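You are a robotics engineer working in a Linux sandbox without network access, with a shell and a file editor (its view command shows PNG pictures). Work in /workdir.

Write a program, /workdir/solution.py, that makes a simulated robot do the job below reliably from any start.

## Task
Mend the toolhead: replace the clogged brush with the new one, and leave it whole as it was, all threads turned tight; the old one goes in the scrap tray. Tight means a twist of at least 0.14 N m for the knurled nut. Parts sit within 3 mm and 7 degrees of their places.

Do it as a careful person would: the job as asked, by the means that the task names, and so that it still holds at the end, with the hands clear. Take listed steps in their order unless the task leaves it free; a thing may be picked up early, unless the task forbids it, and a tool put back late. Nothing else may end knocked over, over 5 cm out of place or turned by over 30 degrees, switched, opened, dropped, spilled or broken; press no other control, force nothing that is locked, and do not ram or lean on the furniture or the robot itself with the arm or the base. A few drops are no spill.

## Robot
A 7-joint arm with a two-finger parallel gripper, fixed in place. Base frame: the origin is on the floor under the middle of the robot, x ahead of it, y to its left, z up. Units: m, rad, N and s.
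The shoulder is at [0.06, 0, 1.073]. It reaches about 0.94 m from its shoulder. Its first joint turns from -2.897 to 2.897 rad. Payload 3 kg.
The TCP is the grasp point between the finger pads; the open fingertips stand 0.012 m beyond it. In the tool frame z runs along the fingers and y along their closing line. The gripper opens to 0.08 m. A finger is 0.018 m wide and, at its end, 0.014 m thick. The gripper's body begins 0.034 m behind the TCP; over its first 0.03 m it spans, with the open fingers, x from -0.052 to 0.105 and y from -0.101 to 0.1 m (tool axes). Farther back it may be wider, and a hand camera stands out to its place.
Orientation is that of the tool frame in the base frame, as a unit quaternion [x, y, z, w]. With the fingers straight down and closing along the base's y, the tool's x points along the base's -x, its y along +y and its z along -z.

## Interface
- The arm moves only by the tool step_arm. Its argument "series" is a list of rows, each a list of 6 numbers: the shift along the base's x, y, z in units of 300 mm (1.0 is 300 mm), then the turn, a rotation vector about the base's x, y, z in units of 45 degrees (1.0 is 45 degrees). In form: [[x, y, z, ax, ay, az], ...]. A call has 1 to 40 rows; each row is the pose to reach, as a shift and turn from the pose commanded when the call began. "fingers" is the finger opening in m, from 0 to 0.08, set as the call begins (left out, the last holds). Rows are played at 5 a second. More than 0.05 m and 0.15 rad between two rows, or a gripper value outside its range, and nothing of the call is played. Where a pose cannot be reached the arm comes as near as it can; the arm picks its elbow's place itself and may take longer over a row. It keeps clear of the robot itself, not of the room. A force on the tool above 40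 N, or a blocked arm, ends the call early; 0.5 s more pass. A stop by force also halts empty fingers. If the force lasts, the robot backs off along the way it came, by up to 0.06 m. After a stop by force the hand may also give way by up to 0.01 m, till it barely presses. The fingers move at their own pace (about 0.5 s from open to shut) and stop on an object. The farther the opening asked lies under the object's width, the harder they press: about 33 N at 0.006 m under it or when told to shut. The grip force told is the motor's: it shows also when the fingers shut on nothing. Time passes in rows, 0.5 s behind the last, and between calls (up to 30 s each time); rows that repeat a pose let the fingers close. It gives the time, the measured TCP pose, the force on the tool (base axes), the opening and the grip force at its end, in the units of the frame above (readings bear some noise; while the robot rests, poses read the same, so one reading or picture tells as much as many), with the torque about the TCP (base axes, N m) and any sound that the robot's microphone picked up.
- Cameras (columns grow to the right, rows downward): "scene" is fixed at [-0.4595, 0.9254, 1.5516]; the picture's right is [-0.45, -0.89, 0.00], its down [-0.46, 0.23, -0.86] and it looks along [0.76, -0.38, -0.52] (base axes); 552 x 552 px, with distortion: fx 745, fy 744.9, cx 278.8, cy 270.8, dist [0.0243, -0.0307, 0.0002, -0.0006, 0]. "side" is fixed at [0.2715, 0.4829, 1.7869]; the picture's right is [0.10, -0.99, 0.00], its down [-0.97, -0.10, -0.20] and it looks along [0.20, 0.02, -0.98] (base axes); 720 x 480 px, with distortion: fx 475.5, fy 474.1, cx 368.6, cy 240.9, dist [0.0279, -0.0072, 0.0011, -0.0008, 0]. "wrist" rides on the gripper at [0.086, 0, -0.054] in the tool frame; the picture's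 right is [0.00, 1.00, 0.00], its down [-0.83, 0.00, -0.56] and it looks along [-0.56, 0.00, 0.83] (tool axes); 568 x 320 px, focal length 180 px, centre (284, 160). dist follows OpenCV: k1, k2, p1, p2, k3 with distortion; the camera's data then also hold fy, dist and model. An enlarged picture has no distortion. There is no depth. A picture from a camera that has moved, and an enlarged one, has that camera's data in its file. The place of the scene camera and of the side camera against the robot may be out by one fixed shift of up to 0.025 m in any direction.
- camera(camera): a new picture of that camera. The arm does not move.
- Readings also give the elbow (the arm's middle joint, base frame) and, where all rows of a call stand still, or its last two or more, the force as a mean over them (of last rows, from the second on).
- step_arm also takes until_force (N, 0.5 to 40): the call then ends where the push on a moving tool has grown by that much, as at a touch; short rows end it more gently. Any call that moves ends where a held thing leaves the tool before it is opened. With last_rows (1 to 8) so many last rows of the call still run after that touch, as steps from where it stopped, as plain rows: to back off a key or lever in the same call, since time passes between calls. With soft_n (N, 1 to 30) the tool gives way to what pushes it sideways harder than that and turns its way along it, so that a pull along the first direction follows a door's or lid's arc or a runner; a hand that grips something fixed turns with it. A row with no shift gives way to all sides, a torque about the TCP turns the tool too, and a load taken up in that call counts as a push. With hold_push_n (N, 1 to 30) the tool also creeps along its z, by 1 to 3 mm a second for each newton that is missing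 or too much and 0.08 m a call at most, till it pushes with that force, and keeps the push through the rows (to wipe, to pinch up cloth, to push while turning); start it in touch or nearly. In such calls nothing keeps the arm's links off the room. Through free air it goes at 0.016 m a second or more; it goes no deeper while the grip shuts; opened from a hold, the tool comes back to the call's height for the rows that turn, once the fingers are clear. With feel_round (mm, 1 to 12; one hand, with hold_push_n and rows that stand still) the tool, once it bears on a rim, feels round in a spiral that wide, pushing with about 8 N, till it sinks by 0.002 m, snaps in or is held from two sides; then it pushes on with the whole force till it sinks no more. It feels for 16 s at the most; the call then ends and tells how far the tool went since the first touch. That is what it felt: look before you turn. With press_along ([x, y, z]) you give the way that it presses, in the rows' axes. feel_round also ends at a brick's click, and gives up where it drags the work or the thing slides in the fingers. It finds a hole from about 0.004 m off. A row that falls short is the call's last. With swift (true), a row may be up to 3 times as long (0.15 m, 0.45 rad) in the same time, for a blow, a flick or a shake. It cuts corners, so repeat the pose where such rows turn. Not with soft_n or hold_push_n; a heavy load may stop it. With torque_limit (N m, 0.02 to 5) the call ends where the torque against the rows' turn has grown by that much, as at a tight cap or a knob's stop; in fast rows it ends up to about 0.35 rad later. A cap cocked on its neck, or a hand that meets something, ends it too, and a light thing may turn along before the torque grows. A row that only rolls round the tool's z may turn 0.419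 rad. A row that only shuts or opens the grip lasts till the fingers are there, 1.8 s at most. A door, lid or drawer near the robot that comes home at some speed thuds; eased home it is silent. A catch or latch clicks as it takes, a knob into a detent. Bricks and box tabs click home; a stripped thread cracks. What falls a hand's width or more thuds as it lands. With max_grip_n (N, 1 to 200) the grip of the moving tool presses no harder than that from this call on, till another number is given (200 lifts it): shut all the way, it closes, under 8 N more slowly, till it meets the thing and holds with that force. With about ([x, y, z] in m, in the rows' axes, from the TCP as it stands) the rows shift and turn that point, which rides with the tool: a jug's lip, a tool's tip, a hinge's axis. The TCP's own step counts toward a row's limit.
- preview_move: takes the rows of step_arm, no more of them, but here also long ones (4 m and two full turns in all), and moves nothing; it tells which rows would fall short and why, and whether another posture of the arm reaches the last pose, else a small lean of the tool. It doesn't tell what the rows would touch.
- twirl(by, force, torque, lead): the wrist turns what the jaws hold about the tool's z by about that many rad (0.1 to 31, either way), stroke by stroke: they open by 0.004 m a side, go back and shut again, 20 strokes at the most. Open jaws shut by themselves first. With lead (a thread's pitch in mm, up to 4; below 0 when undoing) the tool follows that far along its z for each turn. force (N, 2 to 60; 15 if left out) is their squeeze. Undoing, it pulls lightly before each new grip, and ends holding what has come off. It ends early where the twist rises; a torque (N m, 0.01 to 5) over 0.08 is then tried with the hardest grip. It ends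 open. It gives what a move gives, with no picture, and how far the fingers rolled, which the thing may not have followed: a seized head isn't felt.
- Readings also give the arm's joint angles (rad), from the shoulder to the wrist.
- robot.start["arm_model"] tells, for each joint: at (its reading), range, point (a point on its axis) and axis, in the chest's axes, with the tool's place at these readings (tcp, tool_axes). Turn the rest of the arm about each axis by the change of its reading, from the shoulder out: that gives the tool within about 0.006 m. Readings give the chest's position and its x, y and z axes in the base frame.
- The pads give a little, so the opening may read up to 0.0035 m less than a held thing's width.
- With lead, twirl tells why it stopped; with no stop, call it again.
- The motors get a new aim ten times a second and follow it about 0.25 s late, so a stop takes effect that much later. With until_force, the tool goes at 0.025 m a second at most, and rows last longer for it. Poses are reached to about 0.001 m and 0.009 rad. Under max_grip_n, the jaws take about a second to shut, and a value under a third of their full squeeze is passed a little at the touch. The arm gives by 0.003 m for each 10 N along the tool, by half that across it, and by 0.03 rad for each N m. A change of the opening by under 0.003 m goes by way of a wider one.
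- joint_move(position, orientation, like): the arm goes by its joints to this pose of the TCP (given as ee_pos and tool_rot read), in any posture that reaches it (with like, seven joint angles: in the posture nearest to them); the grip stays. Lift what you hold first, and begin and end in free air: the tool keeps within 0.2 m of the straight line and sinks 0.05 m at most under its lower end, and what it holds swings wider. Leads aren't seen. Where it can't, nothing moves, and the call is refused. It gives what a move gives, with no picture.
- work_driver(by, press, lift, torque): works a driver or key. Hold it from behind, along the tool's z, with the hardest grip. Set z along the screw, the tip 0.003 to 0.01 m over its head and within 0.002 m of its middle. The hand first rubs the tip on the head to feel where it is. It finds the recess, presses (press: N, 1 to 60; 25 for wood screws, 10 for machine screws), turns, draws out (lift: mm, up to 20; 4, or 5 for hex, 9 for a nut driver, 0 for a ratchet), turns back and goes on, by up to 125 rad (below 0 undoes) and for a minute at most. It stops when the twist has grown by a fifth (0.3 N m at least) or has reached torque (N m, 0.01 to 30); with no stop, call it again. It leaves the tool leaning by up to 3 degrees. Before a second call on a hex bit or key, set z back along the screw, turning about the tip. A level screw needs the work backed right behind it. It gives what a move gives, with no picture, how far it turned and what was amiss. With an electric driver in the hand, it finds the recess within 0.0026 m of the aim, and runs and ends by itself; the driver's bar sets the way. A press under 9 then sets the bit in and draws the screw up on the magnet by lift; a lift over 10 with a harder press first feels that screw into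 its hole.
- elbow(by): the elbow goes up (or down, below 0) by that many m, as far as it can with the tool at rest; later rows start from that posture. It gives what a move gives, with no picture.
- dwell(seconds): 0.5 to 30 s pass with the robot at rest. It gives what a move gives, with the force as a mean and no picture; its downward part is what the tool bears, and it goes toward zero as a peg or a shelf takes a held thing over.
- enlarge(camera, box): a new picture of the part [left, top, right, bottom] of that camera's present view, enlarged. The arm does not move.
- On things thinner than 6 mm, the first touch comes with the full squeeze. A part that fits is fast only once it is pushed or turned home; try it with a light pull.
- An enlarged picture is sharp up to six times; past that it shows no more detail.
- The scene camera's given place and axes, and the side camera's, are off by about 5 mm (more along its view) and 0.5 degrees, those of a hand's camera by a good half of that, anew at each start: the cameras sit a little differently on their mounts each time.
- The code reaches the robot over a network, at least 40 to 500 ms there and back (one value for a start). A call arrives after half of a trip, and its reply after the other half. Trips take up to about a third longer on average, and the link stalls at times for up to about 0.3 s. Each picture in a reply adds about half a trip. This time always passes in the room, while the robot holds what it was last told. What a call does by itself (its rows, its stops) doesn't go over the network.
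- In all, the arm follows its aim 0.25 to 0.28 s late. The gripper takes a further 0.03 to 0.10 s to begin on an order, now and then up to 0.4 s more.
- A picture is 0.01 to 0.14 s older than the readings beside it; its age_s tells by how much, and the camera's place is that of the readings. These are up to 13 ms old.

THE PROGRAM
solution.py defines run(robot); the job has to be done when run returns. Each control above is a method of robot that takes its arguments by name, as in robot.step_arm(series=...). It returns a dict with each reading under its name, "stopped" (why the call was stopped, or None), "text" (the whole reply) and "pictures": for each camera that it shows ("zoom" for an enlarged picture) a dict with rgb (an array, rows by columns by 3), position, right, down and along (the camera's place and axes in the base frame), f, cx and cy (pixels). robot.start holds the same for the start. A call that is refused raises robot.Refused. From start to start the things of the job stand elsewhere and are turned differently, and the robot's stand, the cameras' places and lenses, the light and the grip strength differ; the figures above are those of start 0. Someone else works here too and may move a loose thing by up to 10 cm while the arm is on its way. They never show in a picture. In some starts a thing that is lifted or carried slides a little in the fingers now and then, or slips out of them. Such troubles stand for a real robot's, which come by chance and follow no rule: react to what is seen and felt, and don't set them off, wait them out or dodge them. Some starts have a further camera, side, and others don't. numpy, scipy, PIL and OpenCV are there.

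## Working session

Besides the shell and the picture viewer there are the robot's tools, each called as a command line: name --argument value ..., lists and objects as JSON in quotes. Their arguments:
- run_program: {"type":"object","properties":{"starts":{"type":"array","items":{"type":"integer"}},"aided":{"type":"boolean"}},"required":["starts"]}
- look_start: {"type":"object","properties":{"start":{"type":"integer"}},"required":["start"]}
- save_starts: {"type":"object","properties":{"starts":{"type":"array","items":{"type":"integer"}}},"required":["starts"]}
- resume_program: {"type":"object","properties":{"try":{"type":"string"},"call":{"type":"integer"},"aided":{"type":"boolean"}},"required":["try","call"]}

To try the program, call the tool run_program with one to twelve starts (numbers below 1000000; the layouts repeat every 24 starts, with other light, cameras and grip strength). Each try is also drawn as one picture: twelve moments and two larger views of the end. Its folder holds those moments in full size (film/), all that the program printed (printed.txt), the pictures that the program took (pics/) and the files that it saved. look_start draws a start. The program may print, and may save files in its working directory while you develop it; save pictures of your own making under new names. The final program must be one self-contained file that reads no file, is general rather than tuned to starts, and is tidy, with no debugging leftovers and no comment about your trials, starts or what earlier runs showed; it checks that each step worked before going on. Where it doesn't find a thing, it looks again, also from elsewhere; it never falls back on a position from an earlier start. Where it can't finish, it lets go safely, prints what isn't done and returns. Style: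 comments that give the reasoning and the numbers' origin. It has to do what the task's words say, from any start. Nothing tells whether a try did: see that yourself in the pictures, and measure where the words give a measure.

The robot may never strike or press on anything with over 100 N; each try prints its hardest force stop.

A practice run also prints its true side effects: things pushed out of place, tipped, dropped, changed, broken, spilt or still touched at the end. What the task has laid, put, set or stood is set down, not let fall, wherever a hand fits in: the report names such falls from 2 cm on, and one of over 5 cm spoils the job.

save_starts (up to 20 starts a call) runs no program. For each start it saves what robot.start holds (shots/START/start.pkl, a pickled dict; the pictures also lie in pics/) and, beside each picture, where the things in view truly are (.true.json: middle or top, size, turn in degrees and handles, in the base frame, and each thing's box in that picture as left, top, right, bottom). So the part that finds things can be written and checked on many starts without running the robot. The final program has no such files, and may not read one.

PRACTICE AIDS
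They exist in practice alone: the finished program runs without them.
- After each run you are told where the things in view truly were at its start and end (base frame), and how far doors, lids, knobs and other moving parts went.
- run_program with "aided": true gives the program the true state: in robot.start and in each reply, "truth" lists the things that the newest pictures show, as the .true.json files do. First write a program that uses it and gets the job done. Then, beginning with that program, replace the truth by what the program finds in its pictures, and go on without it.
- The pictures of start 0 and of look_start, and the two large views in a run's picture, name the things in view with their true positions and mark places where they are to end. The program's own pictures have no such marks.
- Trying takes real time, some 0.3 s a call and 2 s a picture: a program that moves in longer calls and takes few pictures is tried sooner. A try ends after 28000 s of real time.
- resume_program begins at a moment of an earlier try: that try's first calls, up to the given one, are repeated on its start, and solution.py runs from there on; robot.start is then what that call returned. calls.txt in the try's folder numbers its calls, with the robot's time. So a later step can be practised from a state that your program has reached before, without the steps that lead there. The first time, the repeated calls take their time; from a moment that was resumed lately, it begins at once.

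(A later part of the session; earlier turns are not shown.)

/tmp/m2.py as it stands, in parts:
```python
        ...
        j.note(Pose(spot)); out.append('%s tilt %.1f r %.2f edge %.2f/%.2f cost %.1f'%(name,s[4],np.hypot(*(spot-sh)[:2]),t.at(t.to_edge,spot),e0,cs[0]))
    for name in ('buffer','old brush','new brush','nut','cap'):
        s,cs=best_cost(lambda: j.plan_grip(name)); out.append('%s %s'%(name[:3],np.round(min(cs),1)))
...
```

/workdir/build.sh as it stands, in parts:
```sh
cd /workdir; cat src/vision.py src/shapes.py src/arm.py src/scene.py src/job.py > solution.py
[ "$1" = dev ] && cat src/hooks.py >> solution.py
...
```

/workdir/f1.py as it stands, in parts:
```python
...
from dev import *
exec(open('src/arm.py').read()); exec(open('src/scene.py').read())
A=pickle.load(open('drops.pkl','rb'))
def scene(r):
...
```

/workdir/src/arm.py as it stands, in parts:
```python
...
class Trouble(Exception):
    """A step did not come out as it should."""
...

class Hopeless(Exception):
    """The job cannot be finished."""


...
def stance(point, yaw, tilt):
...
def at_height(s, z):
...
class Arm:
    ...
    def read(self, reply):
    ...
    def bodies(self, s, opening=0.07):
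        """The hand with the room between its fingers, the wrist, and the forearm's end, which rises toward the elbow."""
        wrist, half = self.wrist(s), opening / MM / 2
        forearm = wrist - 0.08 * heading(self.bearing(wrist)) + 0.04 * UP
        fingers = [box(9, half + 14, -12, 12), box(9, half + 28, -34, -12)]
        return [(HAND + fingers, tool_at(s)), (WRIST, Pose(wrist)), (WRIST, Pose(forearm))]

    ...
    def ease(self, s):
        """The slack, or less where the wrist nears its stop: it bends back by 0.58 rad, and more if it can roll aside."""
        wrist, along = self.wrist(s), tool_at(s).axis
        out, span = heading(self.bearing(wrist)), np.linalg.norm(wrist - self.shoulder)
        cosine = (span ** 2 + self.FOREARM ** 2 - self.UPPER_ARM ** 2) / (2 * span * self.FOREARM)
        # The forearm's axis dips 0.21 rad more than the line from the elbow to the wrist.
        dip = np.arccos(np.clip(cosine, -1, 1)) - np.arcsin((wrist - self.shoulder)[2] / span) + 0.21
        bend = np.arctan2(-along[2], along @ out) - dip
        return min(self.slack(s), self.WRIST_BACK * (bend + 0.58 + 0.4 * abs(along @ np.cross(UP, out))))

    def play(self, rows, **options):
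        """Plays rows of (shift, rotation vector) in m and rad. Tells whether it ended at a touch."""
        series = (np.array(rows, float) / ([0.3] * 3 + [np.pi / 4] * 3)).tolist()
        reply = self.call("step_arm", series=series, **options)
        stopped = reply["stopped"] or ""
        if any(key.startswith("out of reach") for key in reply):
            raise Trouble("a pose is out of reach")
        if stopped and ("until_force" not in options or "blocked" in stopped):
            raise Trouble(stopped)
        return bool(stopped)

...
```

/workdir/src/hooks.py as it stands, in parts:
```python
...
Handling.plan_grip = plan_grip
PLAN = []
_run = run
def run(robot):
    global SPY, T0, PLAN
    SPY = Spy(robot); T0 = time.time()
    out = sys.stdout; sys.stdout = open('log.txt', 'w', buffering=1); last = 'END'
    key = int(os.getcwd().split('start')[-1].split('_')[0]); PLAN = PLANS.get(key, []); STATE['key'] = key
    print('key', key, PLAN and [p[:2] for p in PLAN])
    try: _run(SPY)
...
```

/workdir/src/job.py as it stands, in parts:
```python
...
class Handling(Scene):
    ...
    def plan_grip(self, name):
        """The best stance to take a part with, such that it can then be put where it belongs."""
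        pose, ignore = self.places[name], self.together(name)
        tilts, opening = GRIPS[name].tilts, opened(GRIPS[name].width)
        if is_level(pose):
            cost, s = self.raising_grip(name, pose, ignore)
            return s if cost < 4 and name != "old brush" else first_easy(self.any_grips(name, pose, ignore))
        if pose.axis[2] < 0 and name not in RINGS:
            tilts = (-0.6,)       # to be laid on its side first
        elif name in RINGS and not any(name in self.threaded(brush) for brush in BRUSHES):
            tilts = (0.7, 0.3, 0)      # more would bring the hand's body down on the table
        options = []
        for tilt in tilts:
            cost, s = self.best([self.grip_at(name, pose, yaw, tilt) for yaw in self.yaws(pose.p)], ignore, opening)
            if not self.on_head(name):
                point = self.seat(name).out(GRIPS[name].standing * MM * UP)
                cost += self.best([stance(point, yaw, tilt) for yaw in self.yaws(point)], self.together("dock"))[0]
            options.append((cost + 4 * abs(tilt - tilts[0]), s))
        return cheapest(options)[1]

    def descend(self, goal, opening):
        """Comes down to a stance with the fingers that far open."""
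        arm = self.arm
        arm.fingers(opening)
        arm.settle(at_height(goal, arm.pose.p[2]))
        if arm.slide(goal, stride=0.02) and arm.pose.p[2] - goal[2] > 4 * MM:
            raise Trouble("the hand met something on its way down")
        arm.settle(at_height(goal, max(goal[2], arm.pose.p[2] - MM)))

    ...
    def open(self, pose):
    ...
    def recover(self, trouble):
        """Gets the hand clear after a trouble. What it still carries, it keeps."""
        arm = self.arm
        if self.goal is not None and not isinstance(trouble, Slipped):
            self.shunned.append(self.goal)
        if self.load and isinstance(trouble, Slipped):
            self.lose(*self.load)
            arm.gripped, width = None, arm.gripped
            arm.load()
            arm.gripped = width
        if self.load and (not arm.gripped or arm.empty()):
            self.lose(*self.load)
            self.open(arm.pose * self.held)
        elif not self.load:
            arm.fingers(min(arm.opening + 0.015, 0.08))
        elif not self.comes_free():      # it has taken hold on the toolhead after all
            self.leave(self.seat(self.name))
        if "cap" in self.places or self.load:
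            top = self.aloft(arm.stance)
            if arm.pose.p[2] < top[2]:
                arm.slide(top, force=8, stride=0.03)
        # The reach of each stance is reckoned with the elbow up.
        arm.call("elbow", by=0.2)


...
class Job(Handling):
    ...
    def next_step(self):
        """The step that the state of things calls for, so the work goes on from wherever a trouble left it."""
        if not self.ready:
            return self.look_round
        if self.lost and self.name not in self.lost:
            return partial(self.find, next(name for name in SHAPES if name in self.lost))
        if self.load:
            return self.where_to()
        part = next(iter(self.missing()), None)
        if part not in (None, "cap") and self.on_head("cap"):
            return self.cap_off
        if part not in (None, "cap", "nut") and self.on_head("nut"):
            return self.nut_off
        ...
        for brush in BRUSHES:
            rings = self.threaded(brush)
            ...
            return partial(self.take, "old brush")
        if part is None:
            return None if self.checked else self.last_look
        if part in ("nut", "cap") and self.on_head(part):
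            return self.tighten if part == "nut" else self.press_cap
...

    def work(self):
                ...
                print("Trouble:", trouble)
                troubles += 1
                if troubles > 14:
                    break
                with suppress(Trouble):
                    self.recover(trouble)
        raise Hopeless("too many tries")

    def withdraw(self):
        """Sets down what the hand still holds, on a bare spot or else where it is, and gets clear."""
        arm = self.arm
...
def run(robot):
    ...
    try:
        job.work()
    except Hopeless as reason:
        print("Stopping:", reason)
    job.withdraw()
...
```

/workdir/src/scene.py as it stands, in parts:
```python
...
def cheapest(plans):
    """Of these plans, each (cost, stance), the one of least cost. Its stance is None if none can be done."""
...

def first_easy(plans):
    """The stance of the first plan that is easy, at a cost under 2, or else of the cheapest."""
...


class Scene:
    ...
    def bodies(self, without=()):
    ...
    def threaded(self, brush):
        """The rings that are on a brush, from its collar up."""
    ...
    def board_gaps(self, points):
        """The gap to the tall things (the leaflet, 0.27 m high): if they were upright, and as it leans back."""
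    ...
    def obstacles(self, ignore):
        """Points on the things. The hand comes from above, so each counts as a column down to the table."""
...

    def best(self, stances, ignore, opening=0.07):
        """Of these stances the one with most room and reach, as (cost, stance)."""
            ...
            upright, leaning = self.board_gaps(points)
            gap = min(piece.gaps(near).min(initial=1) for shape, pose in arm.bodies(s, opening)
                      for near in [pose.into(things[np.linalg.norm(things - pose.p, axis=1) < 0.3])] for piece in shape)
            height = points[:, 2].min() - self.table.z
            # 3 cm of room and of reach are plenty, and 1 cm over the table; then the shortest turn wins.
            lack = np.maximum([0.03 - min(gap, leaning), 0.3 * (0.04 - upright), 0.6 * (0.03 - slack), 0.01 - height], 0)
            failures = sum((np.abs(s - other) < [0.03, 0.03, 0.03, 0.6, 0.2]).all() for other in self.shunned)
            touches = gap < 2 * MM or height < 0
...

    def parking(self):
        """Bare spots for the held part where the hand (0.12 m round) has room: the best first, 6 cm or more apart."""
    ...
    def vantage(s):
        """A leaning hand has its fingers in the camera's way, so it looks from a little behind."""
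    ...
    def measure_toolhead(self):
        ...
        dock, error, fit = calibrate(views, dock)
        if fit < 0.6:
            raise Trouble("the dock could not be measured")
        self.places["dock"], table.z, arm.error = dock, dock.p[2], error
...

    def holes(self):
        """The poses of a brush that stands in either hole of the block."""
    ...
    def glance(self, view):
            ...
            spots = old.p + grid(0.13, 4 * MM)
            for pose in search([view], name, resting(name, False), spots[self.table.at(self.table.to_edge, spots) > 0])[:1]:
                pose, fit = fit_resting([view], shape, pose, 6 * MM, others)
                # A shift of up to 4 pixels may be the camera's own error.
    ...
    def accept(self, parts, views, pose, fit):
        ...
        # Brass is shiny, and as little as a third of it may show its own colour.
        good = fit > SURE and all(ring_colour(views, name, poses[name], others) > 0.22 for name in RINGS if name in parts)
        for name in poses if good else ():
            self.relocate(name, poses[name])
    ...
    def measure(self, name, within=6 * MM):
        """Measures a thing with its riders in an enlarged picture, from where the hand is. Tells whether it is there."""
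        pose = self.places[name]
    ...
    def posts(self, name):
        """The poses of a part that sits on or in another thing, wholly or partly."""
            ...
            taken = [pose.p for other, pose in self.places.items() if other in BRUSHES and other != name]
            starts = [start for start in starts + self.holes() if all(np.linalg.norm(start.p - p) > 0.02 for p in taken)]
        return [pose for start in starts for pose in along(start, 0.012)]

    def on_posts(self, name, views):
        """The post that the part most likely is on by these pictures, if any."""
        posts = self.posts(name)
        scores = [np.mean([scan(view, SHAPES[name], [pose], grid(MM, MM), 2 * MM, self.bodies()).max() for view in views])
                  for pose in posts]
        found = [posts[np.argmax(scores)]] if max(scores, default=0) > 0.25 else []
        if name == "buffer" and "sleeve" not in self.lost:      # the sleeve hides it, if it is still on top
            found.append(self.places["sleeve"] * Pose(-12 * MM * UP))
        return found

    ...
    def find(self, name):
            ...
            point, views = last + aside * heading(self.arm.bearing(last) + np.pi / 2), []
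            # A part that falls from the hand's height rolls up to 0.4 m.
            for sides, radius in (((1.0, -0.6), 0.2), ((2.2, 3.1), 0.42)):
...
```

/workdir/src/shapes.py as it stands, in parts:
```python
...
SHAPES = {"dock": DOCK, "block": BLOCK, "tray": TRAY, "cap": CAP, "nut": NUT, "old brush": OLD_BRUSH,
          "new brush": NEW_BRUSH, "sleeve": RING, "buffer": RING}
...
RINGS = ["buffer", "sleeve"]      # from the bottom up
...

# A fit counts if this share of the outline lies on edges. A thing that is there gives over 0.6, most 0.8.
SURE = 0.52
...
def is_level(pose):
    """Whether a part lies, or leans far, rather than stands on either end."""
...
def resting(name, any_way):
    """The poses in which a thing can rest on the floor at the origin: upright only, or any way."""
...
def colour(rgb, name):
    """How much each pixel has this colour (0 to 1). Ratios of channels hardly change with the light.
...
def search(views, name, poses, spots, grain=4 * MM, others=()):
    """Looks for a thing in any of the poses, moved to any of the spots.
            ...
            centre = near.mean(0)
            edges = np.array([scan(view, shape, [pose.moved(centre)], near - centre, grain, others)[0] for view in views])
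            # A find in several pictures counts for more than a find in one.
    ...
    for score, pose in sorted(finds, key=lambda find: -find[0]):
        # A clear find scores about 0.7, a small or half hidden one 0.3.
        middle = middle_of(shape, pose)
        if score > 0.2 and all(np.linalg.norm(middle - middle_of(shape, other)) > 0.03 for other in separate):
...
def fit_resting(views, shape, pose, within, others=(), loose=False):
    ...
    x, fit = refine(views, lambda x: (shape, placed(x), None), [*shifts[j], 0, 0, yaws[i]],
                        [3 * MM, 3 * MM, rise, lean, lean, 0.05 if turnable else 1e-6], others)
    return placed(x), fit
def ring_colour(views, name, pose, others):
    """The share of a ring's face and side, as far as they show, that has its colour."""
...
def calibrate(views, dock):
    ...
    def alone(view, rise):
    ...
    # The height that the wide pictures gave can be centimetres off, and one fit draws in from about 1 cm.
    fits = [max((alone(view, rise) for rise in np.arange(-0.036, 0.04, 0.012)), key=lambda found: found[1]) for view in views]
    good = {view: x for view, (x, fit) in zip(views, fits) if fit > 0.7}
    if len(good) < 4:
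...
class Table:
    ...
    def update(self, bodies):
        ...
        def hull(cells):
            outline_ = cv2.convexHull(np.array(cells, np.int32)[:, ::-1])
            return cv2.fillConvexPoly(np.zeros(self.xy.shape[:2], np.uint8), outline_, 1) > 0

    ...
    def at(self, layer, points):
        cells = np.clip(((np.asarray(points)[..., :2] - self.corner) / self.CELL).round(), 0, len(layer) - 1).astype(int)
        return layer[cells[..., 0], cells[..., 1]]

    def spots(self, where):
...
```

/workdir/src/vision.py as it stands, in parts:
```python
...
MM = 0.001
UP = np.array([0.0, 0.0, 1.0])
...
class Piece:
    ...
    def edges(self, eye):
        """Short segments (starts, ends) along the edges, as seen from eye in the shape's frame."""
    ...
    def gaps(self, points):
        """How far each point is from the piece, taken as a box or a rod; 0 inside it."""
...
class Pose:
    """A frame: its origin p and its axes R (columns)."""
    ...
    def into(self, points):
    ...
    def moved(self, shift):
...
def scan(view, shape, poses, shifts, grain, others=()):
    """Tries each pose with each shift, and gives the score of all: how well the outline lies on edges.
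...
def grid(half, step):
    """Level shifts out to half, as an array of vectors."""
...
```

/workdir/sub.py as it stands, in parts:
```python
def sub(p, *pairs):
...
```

```bash
cd /workdir && cp -r src old/src_v2e && python3 - <<'E'
from sub import sub
sub('src/arm.py',
('''class Hopeless(Exception):''','''class Blocked(Trouble):
    """Something was in the hand's or the arm's way."""


class Hopeless(Exception):'''),
('''            raise Trouble(stopped)
''','''            raise Blocked(stopped)
'''))
sub('src/scene.py',
('''            gap = min(piece.gaps(near).min(initial=1) for shape, pose in arm.bodies(s, opening)
                      for near in [pose.into(things[np.linalg.norm(things - pose.p, axis=1) < 0.3])] for piece in shape)
''','''            gaps = [gap_between(things, *body) for body in arm.bodies(s, opening)]
            # The hand feels a touch and stops, but the wrist and the forearm do not.
            if min(gaps[1:]) < 2 * MM:
                continue
            gap = min(gaps)
'''),
('''def first_easy(plans):''','''def gap_between(points, shape, pose):
    """How near the nearest of the points is to a body; 0.1 m or more is all the same."""
    near = pose.into(points[np.linalg.norm(points - pose.p, axis=1) < 0.3])
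    return min(piece.gaps(near).min(initial=0.1) for piece in shape)


def first_easy(plans):'''),
('''        if fit < 0.6:
            raise Trouble("the dock could not be measured")''','''        # All of the dock's edges are sharp, so the right pose has nine tenths of them; a wrong one has two thirds.
        if fit < 0.78:
            raise Trouble("the dock could not be measured")'''),
('''        if name == "buffer" and "sleeve" not in self.lost:      # the sleeve hides it, if it is still on top
            found.append(self.places["sleeve"] * Pose(-12 * MM * UP))
        return found''','''        if name == "buffer" and "sleeve" not in self.lost:      # the sleeve hides it, if it is still on top
            found.append(self.places["sleeve"] * Pose(-12 * MM * UP))
        return [pose for pose in found if pose.p[2] > self.table.z - 4 * MM]'''))
sub('src/job.py',
('''            raise Trouble("the hand met something on its way down")''','''            raise Blocked("the hand met something on its way down")'''),
('''            tilts = (0.7, 0.3, 0)      #''','''            tilts = (0.7, 0.5, 0.3, 0)      #'''),
('''            self.shunned.append(self.goal)
''','''            self.shunned += [self.goal] * (4 if isinstance(trouble, Blocked) else 1)
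'''),
('''        if part is None:
            return None if self.checked else self.last_look
''','''        # Rings that have come loose are fetched while no brush stands out of the toolhead to be in the arm's way.
        if part == "new brush" and not is_level(self.places[part]):
            part = [*RINGS, part][len(self.threaded(part))]
        if part is None:
            return None if self.checked else self.last_look
'''),
('''                troubles += 1
                if troubles > 14:
                    break
                with suppress(Trouble):
                    self.recover(trouble)
''','''                with suppress(Trouble):
                    self.recover(trouble)
                troubles += 1
                if troubles > 14:
                    break
'''))
E
sed -i "s/^    for name in ('buffer','old brush','new brush','nut','cap'):/    for name in ('buffer','old brush','new brush','nut','cap'):/" /tmp/m2.py; time python3 /tmp/m2.py
```

```text
start24 dock edge 0.21 cap tilt 0.0 r 0.73 edge 0.22/0.21 cost 0.0 | nut tilt 0.0 r 0.62 edge 0.18/0.18 cost 0.0 | buf 1.0 | old 0.1 | new 0.0 | nut 0.0 | cap 0.0
start27 dock edge 0.21 cap tilt 0.0 r 0.71 edge 0.20/0.20 cost 0.0 | nut tilt 0.0 r 0.71 edge 0.28/0.21 cost 0.0 | buf 0.0 | old 0.0 | new 0.0 | nut 0.0 | cap 0.0
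start28 dock edge 0.22 cap tilt 0.3 r 0.77 edge 0.12/0.10 cost 0.0 | nut tilt 0.0 r 0.68 edge 0.12/0.12 cost 0.0 | buf 1.5 | old 0.1 | new 0.0 | nut 0.0 | cap 0.0
start29 dock edge 0.21 cap tilt 0.0 r 0.77 edge 0.14/0.14 cost 0.5 | nut tilt 0.0 r 0.73 edge 0.17/0.17 cost 0.0 | buf 0.0 | old 0.1 | new 0.0 | nut 0.0 | cap 0.0
start30 dock edge 0.21 cap tilt 0.3 r 0.78 edge 0.16/0.13 cost 0.0 | nut tilt 0.0 r 0.65 edge 0.07/0.07 cost 0.0 | buf 0.0 | old 0.1 | new 0.0 | nut 0.0 | cap 0.0
start31 dock edge 0.21 cap tilt 0.0 r 0.74 edge 0.16/0.16 cost 0.0 | nut tilt 0.0 r 0.64 edge 0.12/0.12 cost 0.0 | buf 0.0 | old 0.1 | new 0.0 | nut 0.0 | cap 0.0
start32 dock edge 0.21 cap tilt 0.0 r 0.71 edge 0.18/0.18 cost 0.0 | nut tilt 0.0 r 0.69 edge 0.25/0.21 cost 0.0 | buf 0.0 | old 0.0 | new 0.0 | nut 0.0 | cap 0.0
start33 dock edge 0.21 cap tilt 0.0 r 0.74 edge 0.18/0.18 cost 0.0 | nut tilt 0.0 r 0.63 edge 0.19/0.19 cost 0.0 | buf 0.0 | old 0.1 | new 0.0 | nut 0.0 | cap 0.0
start34 dock edge 0.21 cap tilt 0.0 r 0.71 edge 0.21/0.21 cost 0.0 | nut tilt 0.0 r 0.52 edge 0.14/0.14 cost 0.0 | buf 0.1 | old 0.0 | new 0.0 | nut 0.0 | cap 0.0
start35 dock edge 0.21 cap tilt 0.0 r 0.77 edge 0.15/0.15 cost 0.5 | nut tilt 0.0 r 0.71 edge 0.18/0.18 cost 0.0 | buf 0.2 | old 0.0 | new 0.0 | nut 0.0 | cap 0.0
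start49 dock edge 0.21 cap tilt 0.0 r 0.75 edge 0.15/0.15 cost 0.0 | nut tilt 0.0 r 0.66 edge 0.14/0.14 cost 0.0 | buf 0.0 | old 0.1 | new 0.0 | nut 0.0 | cap 0.0
start50 dock edge 0.21 cap tilt 0.0 r 0.70 edge 0.22/0.21 cost 0.0 | nut tilt 0.0 r 0.63 edge 0.17/0.17 cost 0.0 | buf 0.0 | old 0.0 | new 0.0 | nut 0.0 | cap 0.0
real	1m13.733s
user	1m12.762s
sys	0m1.593s
```

```bash
cd /workdir && cat build.sh; bash build.sh; awk 'length>120{print FILENAME":"FNR": "length}' src/vision.py src/shapes.py src/arm.py src/scene.py src/job.py; python3 -m pyflakes solution.py 2>&1 | head; python3 -m pycodestyle --version 2>&1 | head -1; python3 --version; python3 - <<'E'
import ast,re
src=open('solution.py').read(); t=ast.parse(src)
names=set()
for n in ast.walk(t):
    if isinstance(n,(ast.FunctionDef,ast.ClassDef)): names.add(n.name)
    elif isinstance(n,ast.Assign):
        for x in n.targets:
            for y in ast.walk(x):
                if isinstance(y,ast.Name): names.add(y.id)
                if isinstance(y,ast.Attribute): names.add(y.attr)
    elif isinstance(n,(ast.Import,ast.ImportFrom)):
        for a in n.names: names.add(a.asname or a.name)
print([n for n in sorted(names) if len(re.findall(r'\b'+n+r'\b',src))<2])
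E
```

```text
cd /workdir; cat src/vision.py src/shapes.py src/arm.py src/scene.py src/job.py > solution.py
[ "$1" = dev ] && cat src/hooks.py >> solution.py
python -c "import ast;ast.parse(open('solution.py').read())"; wc -l solution.py
1954 solution.py
src/shapes.py:171: 122
src/shapes.py:273: 126
src/shapes.py:343: 121
src/arm.py:94: 121
src/arm.py:108: 122
src/scene.py:156: 121
src/scene.py:317: 124
src/scene.py:338: 122
src/scene.py:344: 121
src/scene.py:390: 121
src/scene.py:396: 122
python3.13: No module named pyflakes
python3.13: No module named pycodestyle
Python 3.13.15
['__mul__']
```

```bash
cd /workdir && python3 - <<'E'
from sub import sub
s=open('src/vision.py').read()
doc='''"""Mends the toolhead: the clogged brush goes in the scrap tray, and the new one takes its place.

From the bottom up the toolhead is a body that stands loose in a dock, the brush, a rubber buffer and a brass
sleeve on the brush's collar, a knurled nut, and a clear cap that snaps on. The job:

    1. cap off and nut off, each stood on a bare spot of the table
    2. buffer and sleeve from the old brush onto the new one, which stands in its block
    3. old brush laid in the tray, new brush into the body
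    4. nut on and tight, cap on and tried with a pull

Everything is found with the wrist camera, by fitting the outlines of simple shapes to the edges in its pictures.
The program keeps a pose for each thing, looks again before each grip and after each release, and chooses each
step from that state. So a part that is moved or slips is searched for, and the work goes on from there.
"""
'''
open('src/vision.py','w').write(doc+s)
sub('src/shapes.py',
('''# A fit counts if this share of the outline lies on edges. A thing that is there gives over 0.6, most 0.8.''',
 '''# A fit counts if over half of the outline lies on edges; the rest may be lost in shadow or against a like colour.'''),
('''            edges = np.array([scan(view, shape, [pose.moved(centre)], near - centre, grain, others)[0] for view in views])''',
 '''            edges = np.vstack([scan(view, shape, [pose.moved(centre)], near - centre, grain, others) for view in views])'''),
('''        # A clear find scores about 0.7, a small or half hidden one 0.3.
''','''        # A small or half hidden thing shows half of its colours and half of its edges, which scores a quarter.
'''),
('''                        [3 * MM, 3 * MM, rise, lean, lean, 0.05 if turnable else 1e-6], others)''',
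 '''                    [3 * MM, 3 * MM, rise, lean, lean, 0.05 if turnable else 1e-6], others)'''),
('''    fits = [max((alone(view, rise) for rise in np.arange(-0.036, 0.04, 0.012)), key=lambda found: found[1]) for view in views]
''','''    rises = np.arange(-3, 4) * 0.012
    fits = [max((alone(view, rise) for rise in rises), key=lambda found: found[1]) for view in views]
'''),
('''        cells = np.clip(((np.asarray(points)[..., :2] - self.corner) / self.CELL).round(), 0, len(layer) - 1).astype(int)
''','''        cells = np.round((np.asarray(points)[..., :2] - self.corner) / self.CELL).astype(int).clip(0, len(layer) - 1)
'''),
('''            outline_ = cv2.convexHull(np.array(cells, np.int32)[:, ::-1])
            return cv2.fillConvexPoly(np.zeros(self.xy.shape[:2], np.uint8), outline_, 1) > 0''',
 '''            corners = cv2.convexHull(np.array(cells, np.int32)[:, ::-1])
            return cv2.fillConvexPoly(np.zeros(self.xy.shape[:2], np.uint8), corners, 1) > 0'''))
sub('src/arm.py',
('''"""The hand with the room between its fingers, the wrist, and the forearm's end, which rises toward the elbow."""''',
 '''"""The hand with the room between its fingers, the wrist, and the forearm's end, which rises from that."""'''),
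('''"""The slack, or less where the wrist nears its stop: it bends back by 0.58 rad, and more if it can roll aside."""''',
 '''"""The slack, or less near the wrist's stop: it bends back by 0.58 rad, and more if it can roll aside."""'''))
sub('src/scene.py',
('''            lack = np.maximum([0.03 - min(gap, leaning), 0.3 * (0.04 - upright), 0.6 * (0.03 - slack), 0.01 - height], 0)
''','''            lack = np.clip([0.03 - min(gap, leaning), 0.3 * (0.04 - upright), 0.6 * (0.03 - slack), 0.01 - height], 0, 1)
'''),
('''        # All of the dock's edges are sharp, so the right pose has nine tenths of them; a wrong one has two thirds.
''','''        # The dock's edges are all sharp, and every height is taken from it, so it has to fit better than the rest.
'''),
('''            for pose in search([view], name, resting(name, False), spots[self.table.at(self.table.to_edge, spots) > 0])[:1]:
''','''            spots = spots[self.table.at(self.table.to_edge, spots) > 0]
            for pose in search([view], name, resting(name, False), spots)[:1]:
'''),
('''        good = fit > SURE and all(ring_colour(views, name, poses[name], others) > 0.22 for name in RINGS if name in parts)
''','''        colours = [ring_colour(views, name, poses[name], others) for name in RINGS if name in parts]
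        good = fit > SURE and min(colours, default=1) > 0.22
'''),
('''"""Measures a thing with its riders in an enlarged picture, from where the hand is. Tells whether it is there."""''',
 '''"""Measures a thing and its riders in an enlarged picture from where the hand is. Tells if it is there."""'''),
('''            starts = [start for start in starts + self.holes() if all(np.linalg.norm(start.p - p) > 0.02 for p in taken)]
''','''            starts = [one for one in starts + self.holes() if all(np.linalg.norm(one.p - p) > 0.02 for p in taken)]
'''),
('''        posts = self.posts(name)
        scores = [np.mean([scan(view, SHAPES[name], [pose], grid(MM, MM), 2 * MM, self.bodies()).max() for view in views])
                  for pose in posts]
''','''        shape, posts = SHAPES[name], self.posts(name)
        scores = [np.mean([scan(view, shape, [pose], grid(MM, MM), 2 * MM, self.bodies()).max() for view in views])
                  for pose in posts]
'''),
('''rolls up to 0.4 m.''','''can roll about 0.4 m.'''))
E
awk 'length>120{print FILENAME":"FNR": "length}' src/vision.py src/shapes.py src/arm.py src/scene.py src/job.py; sed -n 140,166p src/scene.py
```

```text
src/scene.py:156: 121
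        """Of these stances the one with most room and reach, as (cost, stance)."""
        arm, things, plans = self.arm, self.obstacles(ignore), []
        for s in stances:
            high = at_height(s, self.table.z + 0.27)
            slack = min(arm.ease(s), arm.ease(high), arm.ease(self.vantage(high)))
            if slack < 0:
                continue
            points = arm.hull(s)
            upright, leaning = self.board_gaps(points)
            gaps = [gap_between(things, *body) for body in arm.bodies(s, opening)]
            # The hand feels a touch and stops, but the wrist and the forearm do not.
            if min(gaps[1:]) < 2 * MM:
                continue
            gap = min(gaps)
            height = points[:, 2].min() - self.table.z
            # 3 cm of room and of reach are plenty, and 1 cm over the table; then the shortest turn wins.
            lack = np.clip([0.03 - min(gap, leaning), 0.3 * (0.04 - upright), 0.6 * (0.03 - slack), 0.01 - height], 0, 1)
            failures = sum((np.abs(s - other) < [0.03, 0.03, 0.03, 0.6, 0.2]).all() for other in self.shunned)
            touches = gap < 2 * MM or height < 0
            cost = lack @ lack / 0.01 ** 2 + 0.05 * abs(s[3] - arm.stance[3]) + 3 * failures + 20 * touches
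            plans.append((cost, s))
        return cheapest(plans)

    def parking(self):
        """Bare spots for the held part where the hand (0.12 m round) has room: the best first, 6 cm or more apart."""
        table, arm = self.table, self.arm
        spots = table.spots((table.to_clutter > 0.04) & (table.to_edge > 0.05))
```

```bash
cd /workdir && python3 - <<'E'
from sub import sub
s=open('src/scene.py').read()
a=s.index('    def best(self, stances'); b=s.index('    def parking(self)')
s=s[:a]+'''    def awkwardness(self, s, things, opening):
        """The cost of a stance among these obstacles: under 2 it is easy, over 20 the hand touches something."""
        arm, high = self.arm, at_height(s, self.table.z + 0.27)
        slack = min(arm.ease(s), arm.ease(high), arm.ease(self.vantage(high)))
        if slack < 0:
            return np.inf
        hand_gap, *arm_gaps = (gap_between(things, *body) for body in arm.bodies(s, opening))
        # The hand feels a touch and stops, but the wrist and the forearm do not.
        if min(arm_gaps) < 2 * MM:
            return np.inf
        points = arm.hull(s)
        upright, leaning = self.board_gaps(points)
        gap, height = min(hand_gap, *arm_gaps, leaning), points[:, 2].min() - self.table.z
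        # 3 cm of room and of reach are plenty, and 1 cm over the table; then the shortest turn wins.
        lack = np.maximum([0.03 - gap, 0.3 * (0.04 - upright), 0.6 * (0.03 - slack), 0.01 - height], 0)
        failures = sum((np.abs(s - other) < [0.03, 0.03, 0.03, 0.6, 0.2]).all() for other in self.shunned)
        touches = hand_gap < 2 * MM or height < 0
        return lack @ lack / 0.01 ** 2 + 0.05 * abs(s[3] - arm.stance[3]) + 3 * failures + 20 * touches

    def best(self, stances, ignore, opening=0.07):
        """Of these stances the one with most room and reach, as (cost, stance)."""
        things = self.obstacles(ignore)
        return cheapest((self.awkwardness(s, things, opening), s) for s in stances)

'''+s[b:]
open('src/scene.py','w').write(s)
sub('src/job.py',
('''    except Hopeless as reason:
        print("Stopping:", reason)''','''    except Exception as reason:      # whatever ends the work, the hand still has to let go safely
        print("Stopping:", reason)'''))
sub('src/hooks.py',
('''PLAN = []
''','''PLAN = []
_work = Job.work
def work(s):
    try: _work(s)
    except Exception:
        traceback.print_exc(file=sys.stdout); raise
Job.work = work
'''))
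E
bash build.sh dev; python3 /tmp/m2.py | head -4
```

```text
2131 solution.py
start24 dock edge 0.21 cap tilt 0.0 r 0.73 edge 0.22/0.21 cost 0.0 | nut tilt 0.0 r 0.62 edge 0.18/0.18 cost 0.0 | buf 1.0 | old 0.1 | new 0.0 | nut 0.0 | cap 0.0
start27 dock edge 0.21 cap tilt 0.0 r 0.71 edge 0.20/0.20 cost 0.0 | nut tilt 0.0 r 0.71 edge 0.28/0.21 cost 0.0 | buf 0.0 | old 0.0 | new 0.0 | nut 0.0 | cap 0.0
start28 dock edge 0.22 cap tilt 0.3 r 0.77 edge 0.12/0.10 cost 0.0 | nut tilt 0.0 r 0.68 edge 0.12/0.12 cost 0.0 | buf 1.5 | old 0.1 | new 0.0 | nut 0.0 | cap 0.0
start29 dock edge 0.21 cap tilt 0.0 r 0.77 edge 0.14/0.14 cost 0.5 | nut tilt 0.0 r 0.73 edge 0.17/0.17 cost 0.0 | buf 0.0 | old 0.1 | new 0.0 | nut 0.0 | cap 0.0
```

run_program --starts '[12,13,14,15,16,17,18,19,20,21,22,23]'

```text
start 12: the program ran to its end; ended at 792 s after 411 calls; force stops 0; side effects: none; picture: runs/033_start12/film.png
truly, at the start (base frame, m): new brush middle [0.415, 0.628, 0.806], turned -60.0 degrees; knurled nut middle [0.474, 0.544, 0.834], turned -45.0 degrees; storage cap middle [0.474, 0.544, 0.849], turned -45.0 degrees; clogged brush middle [0.474, 0.544, 0.832], turned -45.0 degrees; scrap tray top [0.703, 0.399, 0.744], turned -11.0 degrees; toolhead body middle [0.474, 0.544, 0.783], turned -45.0 degrees
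truly, at the end (base frame, m): new brush middle [0.474, 0.546, 0.832], turned -44.0 degrees; knurled nut middle [0.474, 0.545, 0.834], turned 5.0 degrees; storage cap middle [0.474, 0.545, 0.849], turned -75.0 degrees; clogged brush middle [0.701, 0.4, 0.752], turned 68.0 degrees; scrap tray top [0.703, 0.4, 0.744], turned -11.0 degrees; scrap tray middle [0.703, 0.4, 0.755], turned -11.0 degrees; toolhead body middle [0.474, 0.545, 0.783], turned -45.0 degrees; brush block middle [0.398, 0.659, 0.766], turned -60.0 degrees
END | The toolhead is mended, and the old brush is in the tray.

start 13: the program ran to its end; ended at 477 s after 271 calls; force stops 0; side effects: none; picture: runs/033_start13/film.png
truly, at the start (base frame, m): new brush middle [0.487, 0.795, 0.806], turned -34.0 degrees; knurled nut middle [0.58, 0.58, 0.834], turned -45.0 degrees; storage cap middle [0.58, 0.58, 0.849], turned -45.0 degrees; clogged brush middle [0.58, 0.58, 0.832], turned -45.0 degrees; scrap tray top [0.682, 0.419, 0.744], turned -79.0 degrees
truly, at the end (base frame, m): new brush middle [0.487, 0.797, 0.806], turned -33.0 degrees; rubber buffer middle [0.488, 0.796, 0.808], turned -29.0 degrees; brass sleeve middle [0.488, 0.796, 0.82], turned -29.0 degrees; knurled nut middle [0.451, 0.635, 0.762], turned 169.0 degrees; storage cap middle [0.795, 0.264, 0.794], turned -63.0 degrees; clogged brush middle [0.676, 0.419, 0.752], turned 53.0 degrees; scrap tray top [0.68, 0.418, 0.744], turned -79.0 degrees; scrap tray middle [0.68, 0.418, 0.755], turned -79.0 degrees; toolhead body middle [0.579, 0.58, 0.783], turned -45.0 degrees
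END | Trouble: the place is out of reach | Trouble: the place is out of reach | Trouble: the place is out of reach | Trouble: the place is out of reach | Trouble: the place is out of reach | Trouble: the place is out of reach | Trouble: the place is out of reach | Trouble: the place is out of reach | Trouble: the place is out of reach | Trouble: the place is out of reach | Trouble: the place is out of reach | Trouble: the place is out of reach | Trouble: the place is out of reach | Trouble: the place is out of reach | Trouble: the place is out of reach | Stopping: too many tries | Not done: the new brush is not fitted; the buffer is not fitted; the sleeve is not fitted;

start 14: the program ran to its end; ended at 963 s after 433 calls; force stops 0; side effects: none; picture: runs/033_start14/film.png
truly, at the start (base frame, m): new brush middle [0.438, 0.748, 0.806], turned -25.0 degrees; knurled nut middle [0.544, 0.615, 0.834], turned -45.0 degrees; storage cap middle [0.544, 0.615, 0.849], turned -45.0 degrees; clogged brush middle [0.544, 0.615, 0.832], turned -45.0 degrees; scrap tray top [0.641, 0.416, 0.744], turned -32.0 degrees
truly, at the end (base frame, m): new brush middle [0.545, 0.615, 0.832], turned -26.0 degrees; knurled nut middle [0.545, 0.615, 0.834], turned 42.0 degrees; storage cap middle [0.545, 0.615, 0.849], turned -35.0 degrees; clogged brush middle [0.639, 0.416, 0.752], turned 81.0 degrees; scrap tray top [0.641, 0.418, 0.744], turned -32.0 degrees; scrap tray middle [0.641, 0.418, 0.755], turned -32.0 degrees; toolhead body middle [0.545, 0.615, 0.783], turned -45.0 degrees
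END | The toolhead is mended, and the old brush is in the tray.

start 15: the program ran to its end; ended at 942 s after 433 calls; force stops 0; side effects: none; picture: runs/033_start15/film.png
truly, at the start (base frame, m): new brush middle [0.64, 0.248, 0.806], turned -113.0 degrees; knurled nut middle [0.72, 0.05, 0.834], turned -90.0 degrees; storage cap middle [0.72, 0.05, 0.849], turned -90.0 degrees; clogged brush middle [0.72, 0.05, 0.832], turned -90.0 degrees; scrap tray top [0.687, -0.28, 0.744], turned -112.0 degrees; toolhead body middle [0.72, 0.05, 0.783], turned -90.0 degrees; brush block middle [0.653, 0.28, 0.766], turned -113.0 degrees
truly, at the end (base frame, m): knurled nut middle [0.72, 0.05, 0.834], turned -45.0 degrees; storage cap middle [0.72, 0.05, 0.849], turned -110.0 degrees; clogged brush middle [0.686, -0.282, 0.752], turned 173.0 degrees; scrap tray top [0.687, -0.279, 0.744], turned -112.0 degrees; scrap tray middle [0.687, -0.279, 0.755], turned -112.0 degrees; toolhead body middle [0.72, 0.05, 0.783], turned -90.0 degrees
END | The toolhead is mended, and the old brush is in the tray.

start 16: the program ran to its end; ended at 846 s after 457 calls; force stops 0; side effects: none; picture: runs/033_start16/film.png
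truly, at the start (base frame, m): new brush middle [0.216, 0.773, 0.806], turned -56.0 degrees; knurled nut middle [0.403, 0.615, 0.834], turned -45.0 degrees; storage cap middle [0.403, 0.615, 0.849], turned -45.0 degrees; clogged brush middle [0.403, 0.615, 0.832], turned -45.0 degrees; scrap tray top [0.629, 0.474, 0.744], turned -38.0 degrees; scrap tray middle [0.629, 0.474, 0.755], turned -38.0 degrees
truly, at the end (base frame, m): new brush middle [0.404, 0.615, 0.832], turned -58.0 degrees; knurled nut middle [0.403, 0.615, 0.834], turned -9.0 degrees; storage cap middle [0.403, 0.615, 0.849], turned -77.0 degrees; clogged brush middle [0.626, 0.477, 0.752], turned 72.0 degrees; scrap tray top [0.63, 0.473, 0.744], turned -38.0 degrees; scrap tray middle [0.63, 0.473, 0.755], turned -38.0 degrees; toolhead body middle [0.403, 0.615, 0.783], turned -45.0 degrees
END | Trouble: the fingers missed the nut | The toolhead is mended, and the old brush is in the tray.

start 17: the program ran to its end; ended at 803 s after 414 calls; force stops 0; side effects: none; picture: runs/033_start17/film.png
truly, at the start (base frame, m): new brush middle [0.39, 0.667, 0.806], turned -60.0 degrees; knurled nut middle [0.438, 0.58, 0.834], turned -45.0 degrees; storage cap middle [0.438, 0.58, 0.849], turned -45.0 degrees; clogged brush middle [0.438, 0.58, 0.832], turned -45.0 degrees; scrap tray top [0.685, 0.407, 0.744], turned -80.0 degrees; toolhead body middle [0.438, 0.58, 0.783], turned -45.0 degrees; scrap tray middle [0.685, 0.407, 0.755], turned -80.0 degrees
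truly, at the end (base frame, m): new brush middle [0.438, 0.58, 0.832], turned -57.0 degrees; knurled nut middle [0.438, 0.58, 0.834], turned -4.0 degrees; storage cap middle [0.438, 0.58, 0.849], turned -74.0 degrees; clogged brush middle [0.68, 0.409, 0.752], turned 47.0 degrees; scrap tray top [0.682, 0.405, 0.744], turned -80.0 degrees; scrap tray middle [0.682, 0.405, 0.755], turned -80.0 degrees; toolhead body middle [0.438, 0.58, 0.783], turned -44.0 degrees; leaflet middle [0.695, 0.775, 0.873], turned -36.0 degrees
END | The toolhead is mended, and the old brush is in the tray.

start 18: the program ran to its end; ended at 1030 s after 481 calls; force stops 0; side effects: none; picture: runs/033_start18/film.png
truly, at the start (base frame, m): new brush middle [0.282, 0.663, 0.806], turned -7.0 degrees; knurled nut middle [0.474, 0.544, 0.834], turned -45.0 degrees; storage cap middle [0.474, 0.544, 0.849], turned -45.0 degrees; clogged brush middle [0.474, 0.544, 0.832], turned -45.0 degrees; scrap tray top [0.736, 0.365, 0.744], turned -63.0 degrees; brush block middle [0.248, 0.667, 0.766], turned -7.0 degrees; toolhead body middle [0.474, 0.544, 0.783], turned -45.0 degrees
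truly, at the end (base frame, m): new brush middle [0.475, 0.544, 0.832], turned -7.0 degrees; knurled nut middle [0.474, 0.545, 0.834], turned -36.0 degrees; storage cap middle [0.474, 0.545, 0.849], turned -77.0 degrees; clogged brush middle [0.735, 0.367, 0.752], turned 48.0 degrees; scrap tray top [0.736, 0.367, 0.744], turned -63.0 degrees; scrap tray middle [0.736, 0.367, 0.755], turned -63.0 degrees; toolhead body middle [0.474, 0.545, 0.783], turned -45.0 degrees
END | Trouble: a part slipped from the fingers | The toolhead is mended, and the old brush is in the tray.

start 19: the program ran to its end; ended at 892 s after 423 calls; force stops 0; side effects: none; picture: runs/033_start19/film.png
truly, at the start (base frame, m): new brush middle [0.314, 0.57, 0.806], turned -43.0 degrees; knurled nut middle [0.438, 0.509, 0.834], turned -45.0 degrees; storage cap middle [0.438, 0.509, 0.849], turned -45.0 degrees; clogged brush middle [0.438, 0.509, 0.832], turned -45.0 degrees; scrap tray top [0.713, 0.325, 0.744], turned -30.0 degrees; brush block middle [0.288, 0.594, 0.766], turned -43.0 degrees
truly, at the end (base frame, m): new brush middle [0.439, 0.509, 0.832], turned -46.0 degrees; knurled nut middle [0.438, 0.51, 0.834], turned -25.0 degrees; storage cap middle [0.438, 0.51, 0.849], turned -69.0 degrees; clogged brush middle [0.711, 0.327, 0.752], turned 63.0 degrees; scrap tray top [0.714, 0.324, 0.744], turned -30.0 degrees; scrap tray middle [0.714, 0.324, 0.755], turned -30.0 degrees; toolhead body middle [0.438, 0.51, 0.783], turned -45.0 degrees
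END | The toolhead is mended, and the old brush is in the tray.

start 20: the program ran to its end; ended at 779 s after 404 calls; force stops 0; side effects: none; picture: runs/033_start20/film.png
truly, at the start (base frame, m): new brush middle [0.106, 0.726, 0.806], turned -82.0 degrees; knurled nut middle [0.191, 0.615, 0.834], turned -45.0 degrees; storage cap middle [0.191, 0.615, 0.849], turned -45.0 degrees; clogged brush middle [0.191, 0.615, 0.832], turned -45.0 degrees; scrap tray top [0.488, 0.514, 0.744], turned -15.0 degrees
truly, at the end (base frame, m): new brush middle [0.191, 0.616, 0.832], turned -106.0 degrees; knurled nut middle [0.191, 0.615, 0.834], turned -10.0 degrees; storage cap middle [0.191, 0.615, 0.849], turned -75.0 degrees; clogged brush middle [0.485, 0.516, 0.752], turned 74.0 degrees; scrap tray top [0.487, 0.515, 0.744], turned -15.0 degrees; scrap tray middle [0.487, 0.515, 0.755], turned -15.0 degrees; toolhead body middle [0.191, 0.615, 0.783], turned -44.0 degrees
END | The toolhead is mended, and the old brush is in the tray.

start 21: the program ran to its end; ended at 816 s after 414 calls; force stops 0; side effects: none; picture: runs/033_start21/film.png
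truly, at the start (base frame, m): new brush middle [0.456, 0.651, 0.806], turned -35.0 degrees; knurled nut middle [0.474, 0.544, 0.834], turned -45.0 degrees; storage cap middle [0.474, 0.544, 0.849], turned -45.0 degrees; clogged brush middle [0.474, 0.544, 0.832], turned -45.0 degrees; scrap tray top [0.697, 0.371, 0.744], turned -33.0 degrees; toolhead body middle [0.474, 0.544, 0.783], turned -45.0 degrees; brush block middle [0.427, 0.671, 0.766], turned -35.0 degrees
truly, at the end (base frame, m): new brush middle [0.473, 0.544, 0.832], turned -32.0 degrees; knurled nut middle [0.474, 0.544, 0.834], turned -8.0 degrees; storage cap middle [0.474, 0.544, 0.849], turned -65.0 degrees; clogged brush middle [0.694, 0.374, 0.752], turned 46.0 degrees; scrap tray top [0.697, 0.371, 0.744], turned -33.0 degrees; scrap tray middle [0.697, 0.371, 0.755], turned -33.0 degrees; toolhead body middle [0.474, 0.544, 0.783], turned -45.0 degrees; leaflet middle [0.768, 0.68, 0.873], turned -24.0 degrees; brush block middle [0.428, 0.671, 0.766], turned -35.0 degrees
END | The toolhead is mended, and the old brush is in the tray.

start 22: the program ran to its end; ended at 845 s after 426 calls; force stops 0; side effects: none; picture: runs/033_start22/film.png
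truly, at the start (base frame, m): new brush middle [0.314, 0.578, 0.806], turned -11.0 degrees; knurled nut middle [0.438, 0.509, 0.834], turned -45.0 degrees; storage cap middle [0.438, 0.509, 0.849], turned -45.0 degrees; clogged brush middle [0.438, 0.509, 0.832], turned -45.0 degrees; scrap tray top [0.66, 0.311, 0.744], turned -34.0 degrees; toolhead body middle [0.438, 0.509, 0.783], turned -45.0 degrees; brush block middle [0.28, 0.585, 0.766], turned -11.0 degrees
truly, at the end (base frame, m): new brush middle [0.439, 0.508, 0.832], turned -45.0 degrees; knurled nut middle [0.438, 0.509, 0.834], turned -5.0 degrees; storage cap middle [0.438, 0.509, 0.849], turned -54.0 degrees; clogged brush middle [0.657, 0.312, 0.752], turned 83.0 degrees; scrap tray top [0.66, 0.311, 0.744], turned -34.0 degrees; scrap tray middle [0.66, 0.311, 0.755], turned -34.0 degrees; toolhead body middle [0.438, 0.509, 0.783], turned -45.0 degrees; leaflet middle [0.588, 0.677, 0.873], turned -47.0 degrees
END | The toolhead is mended, and the old brush is in the tray.

start 23: the program ran to its end; ended at 811 s after 399 calls; force stops 0; side effects: none; picture: runs/033_start23/film.png
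truly, at the start (base frame, m): new brush middle [0.297, 0.706, 0.806], turned -46.0 degrees; knurled nut middle [0.438, 0.651, 0.834], turned -45.0 degrees; storage cap middle [0.438, 0.651, 0.849], turned -45.0 degrees; clogged brush middle [0.438, 0.651, 0.832], turned -45.0 degrees; scrap tray top [0.653, 0.494, 0.744], turned -33.0 degrees
truly, at the end (base frame, m): new brush middle [0.438, 0.651, 0.832], turned -47.0 degrees; knurled nut middle [0.438, 0.651, 0.834], turned -10.0 degrees; storage cap middle [0.438, 0.651, 0.849], turned -65.0 degrees; clogged brush middle [0.65, 0.497, 0.752], turned 65.0 degrees; scrap tray top [0.654, 0.493, 0.744], turned -33.0 degrees; scrap tray middle [0.654, 0.493, 0.755], turned -33.0 degrees; toolhead body middle [0.438, 0.651, 0.783], turned -45.0 degrees
END | The toolhead is mended, and the old brush is in the tray.
```

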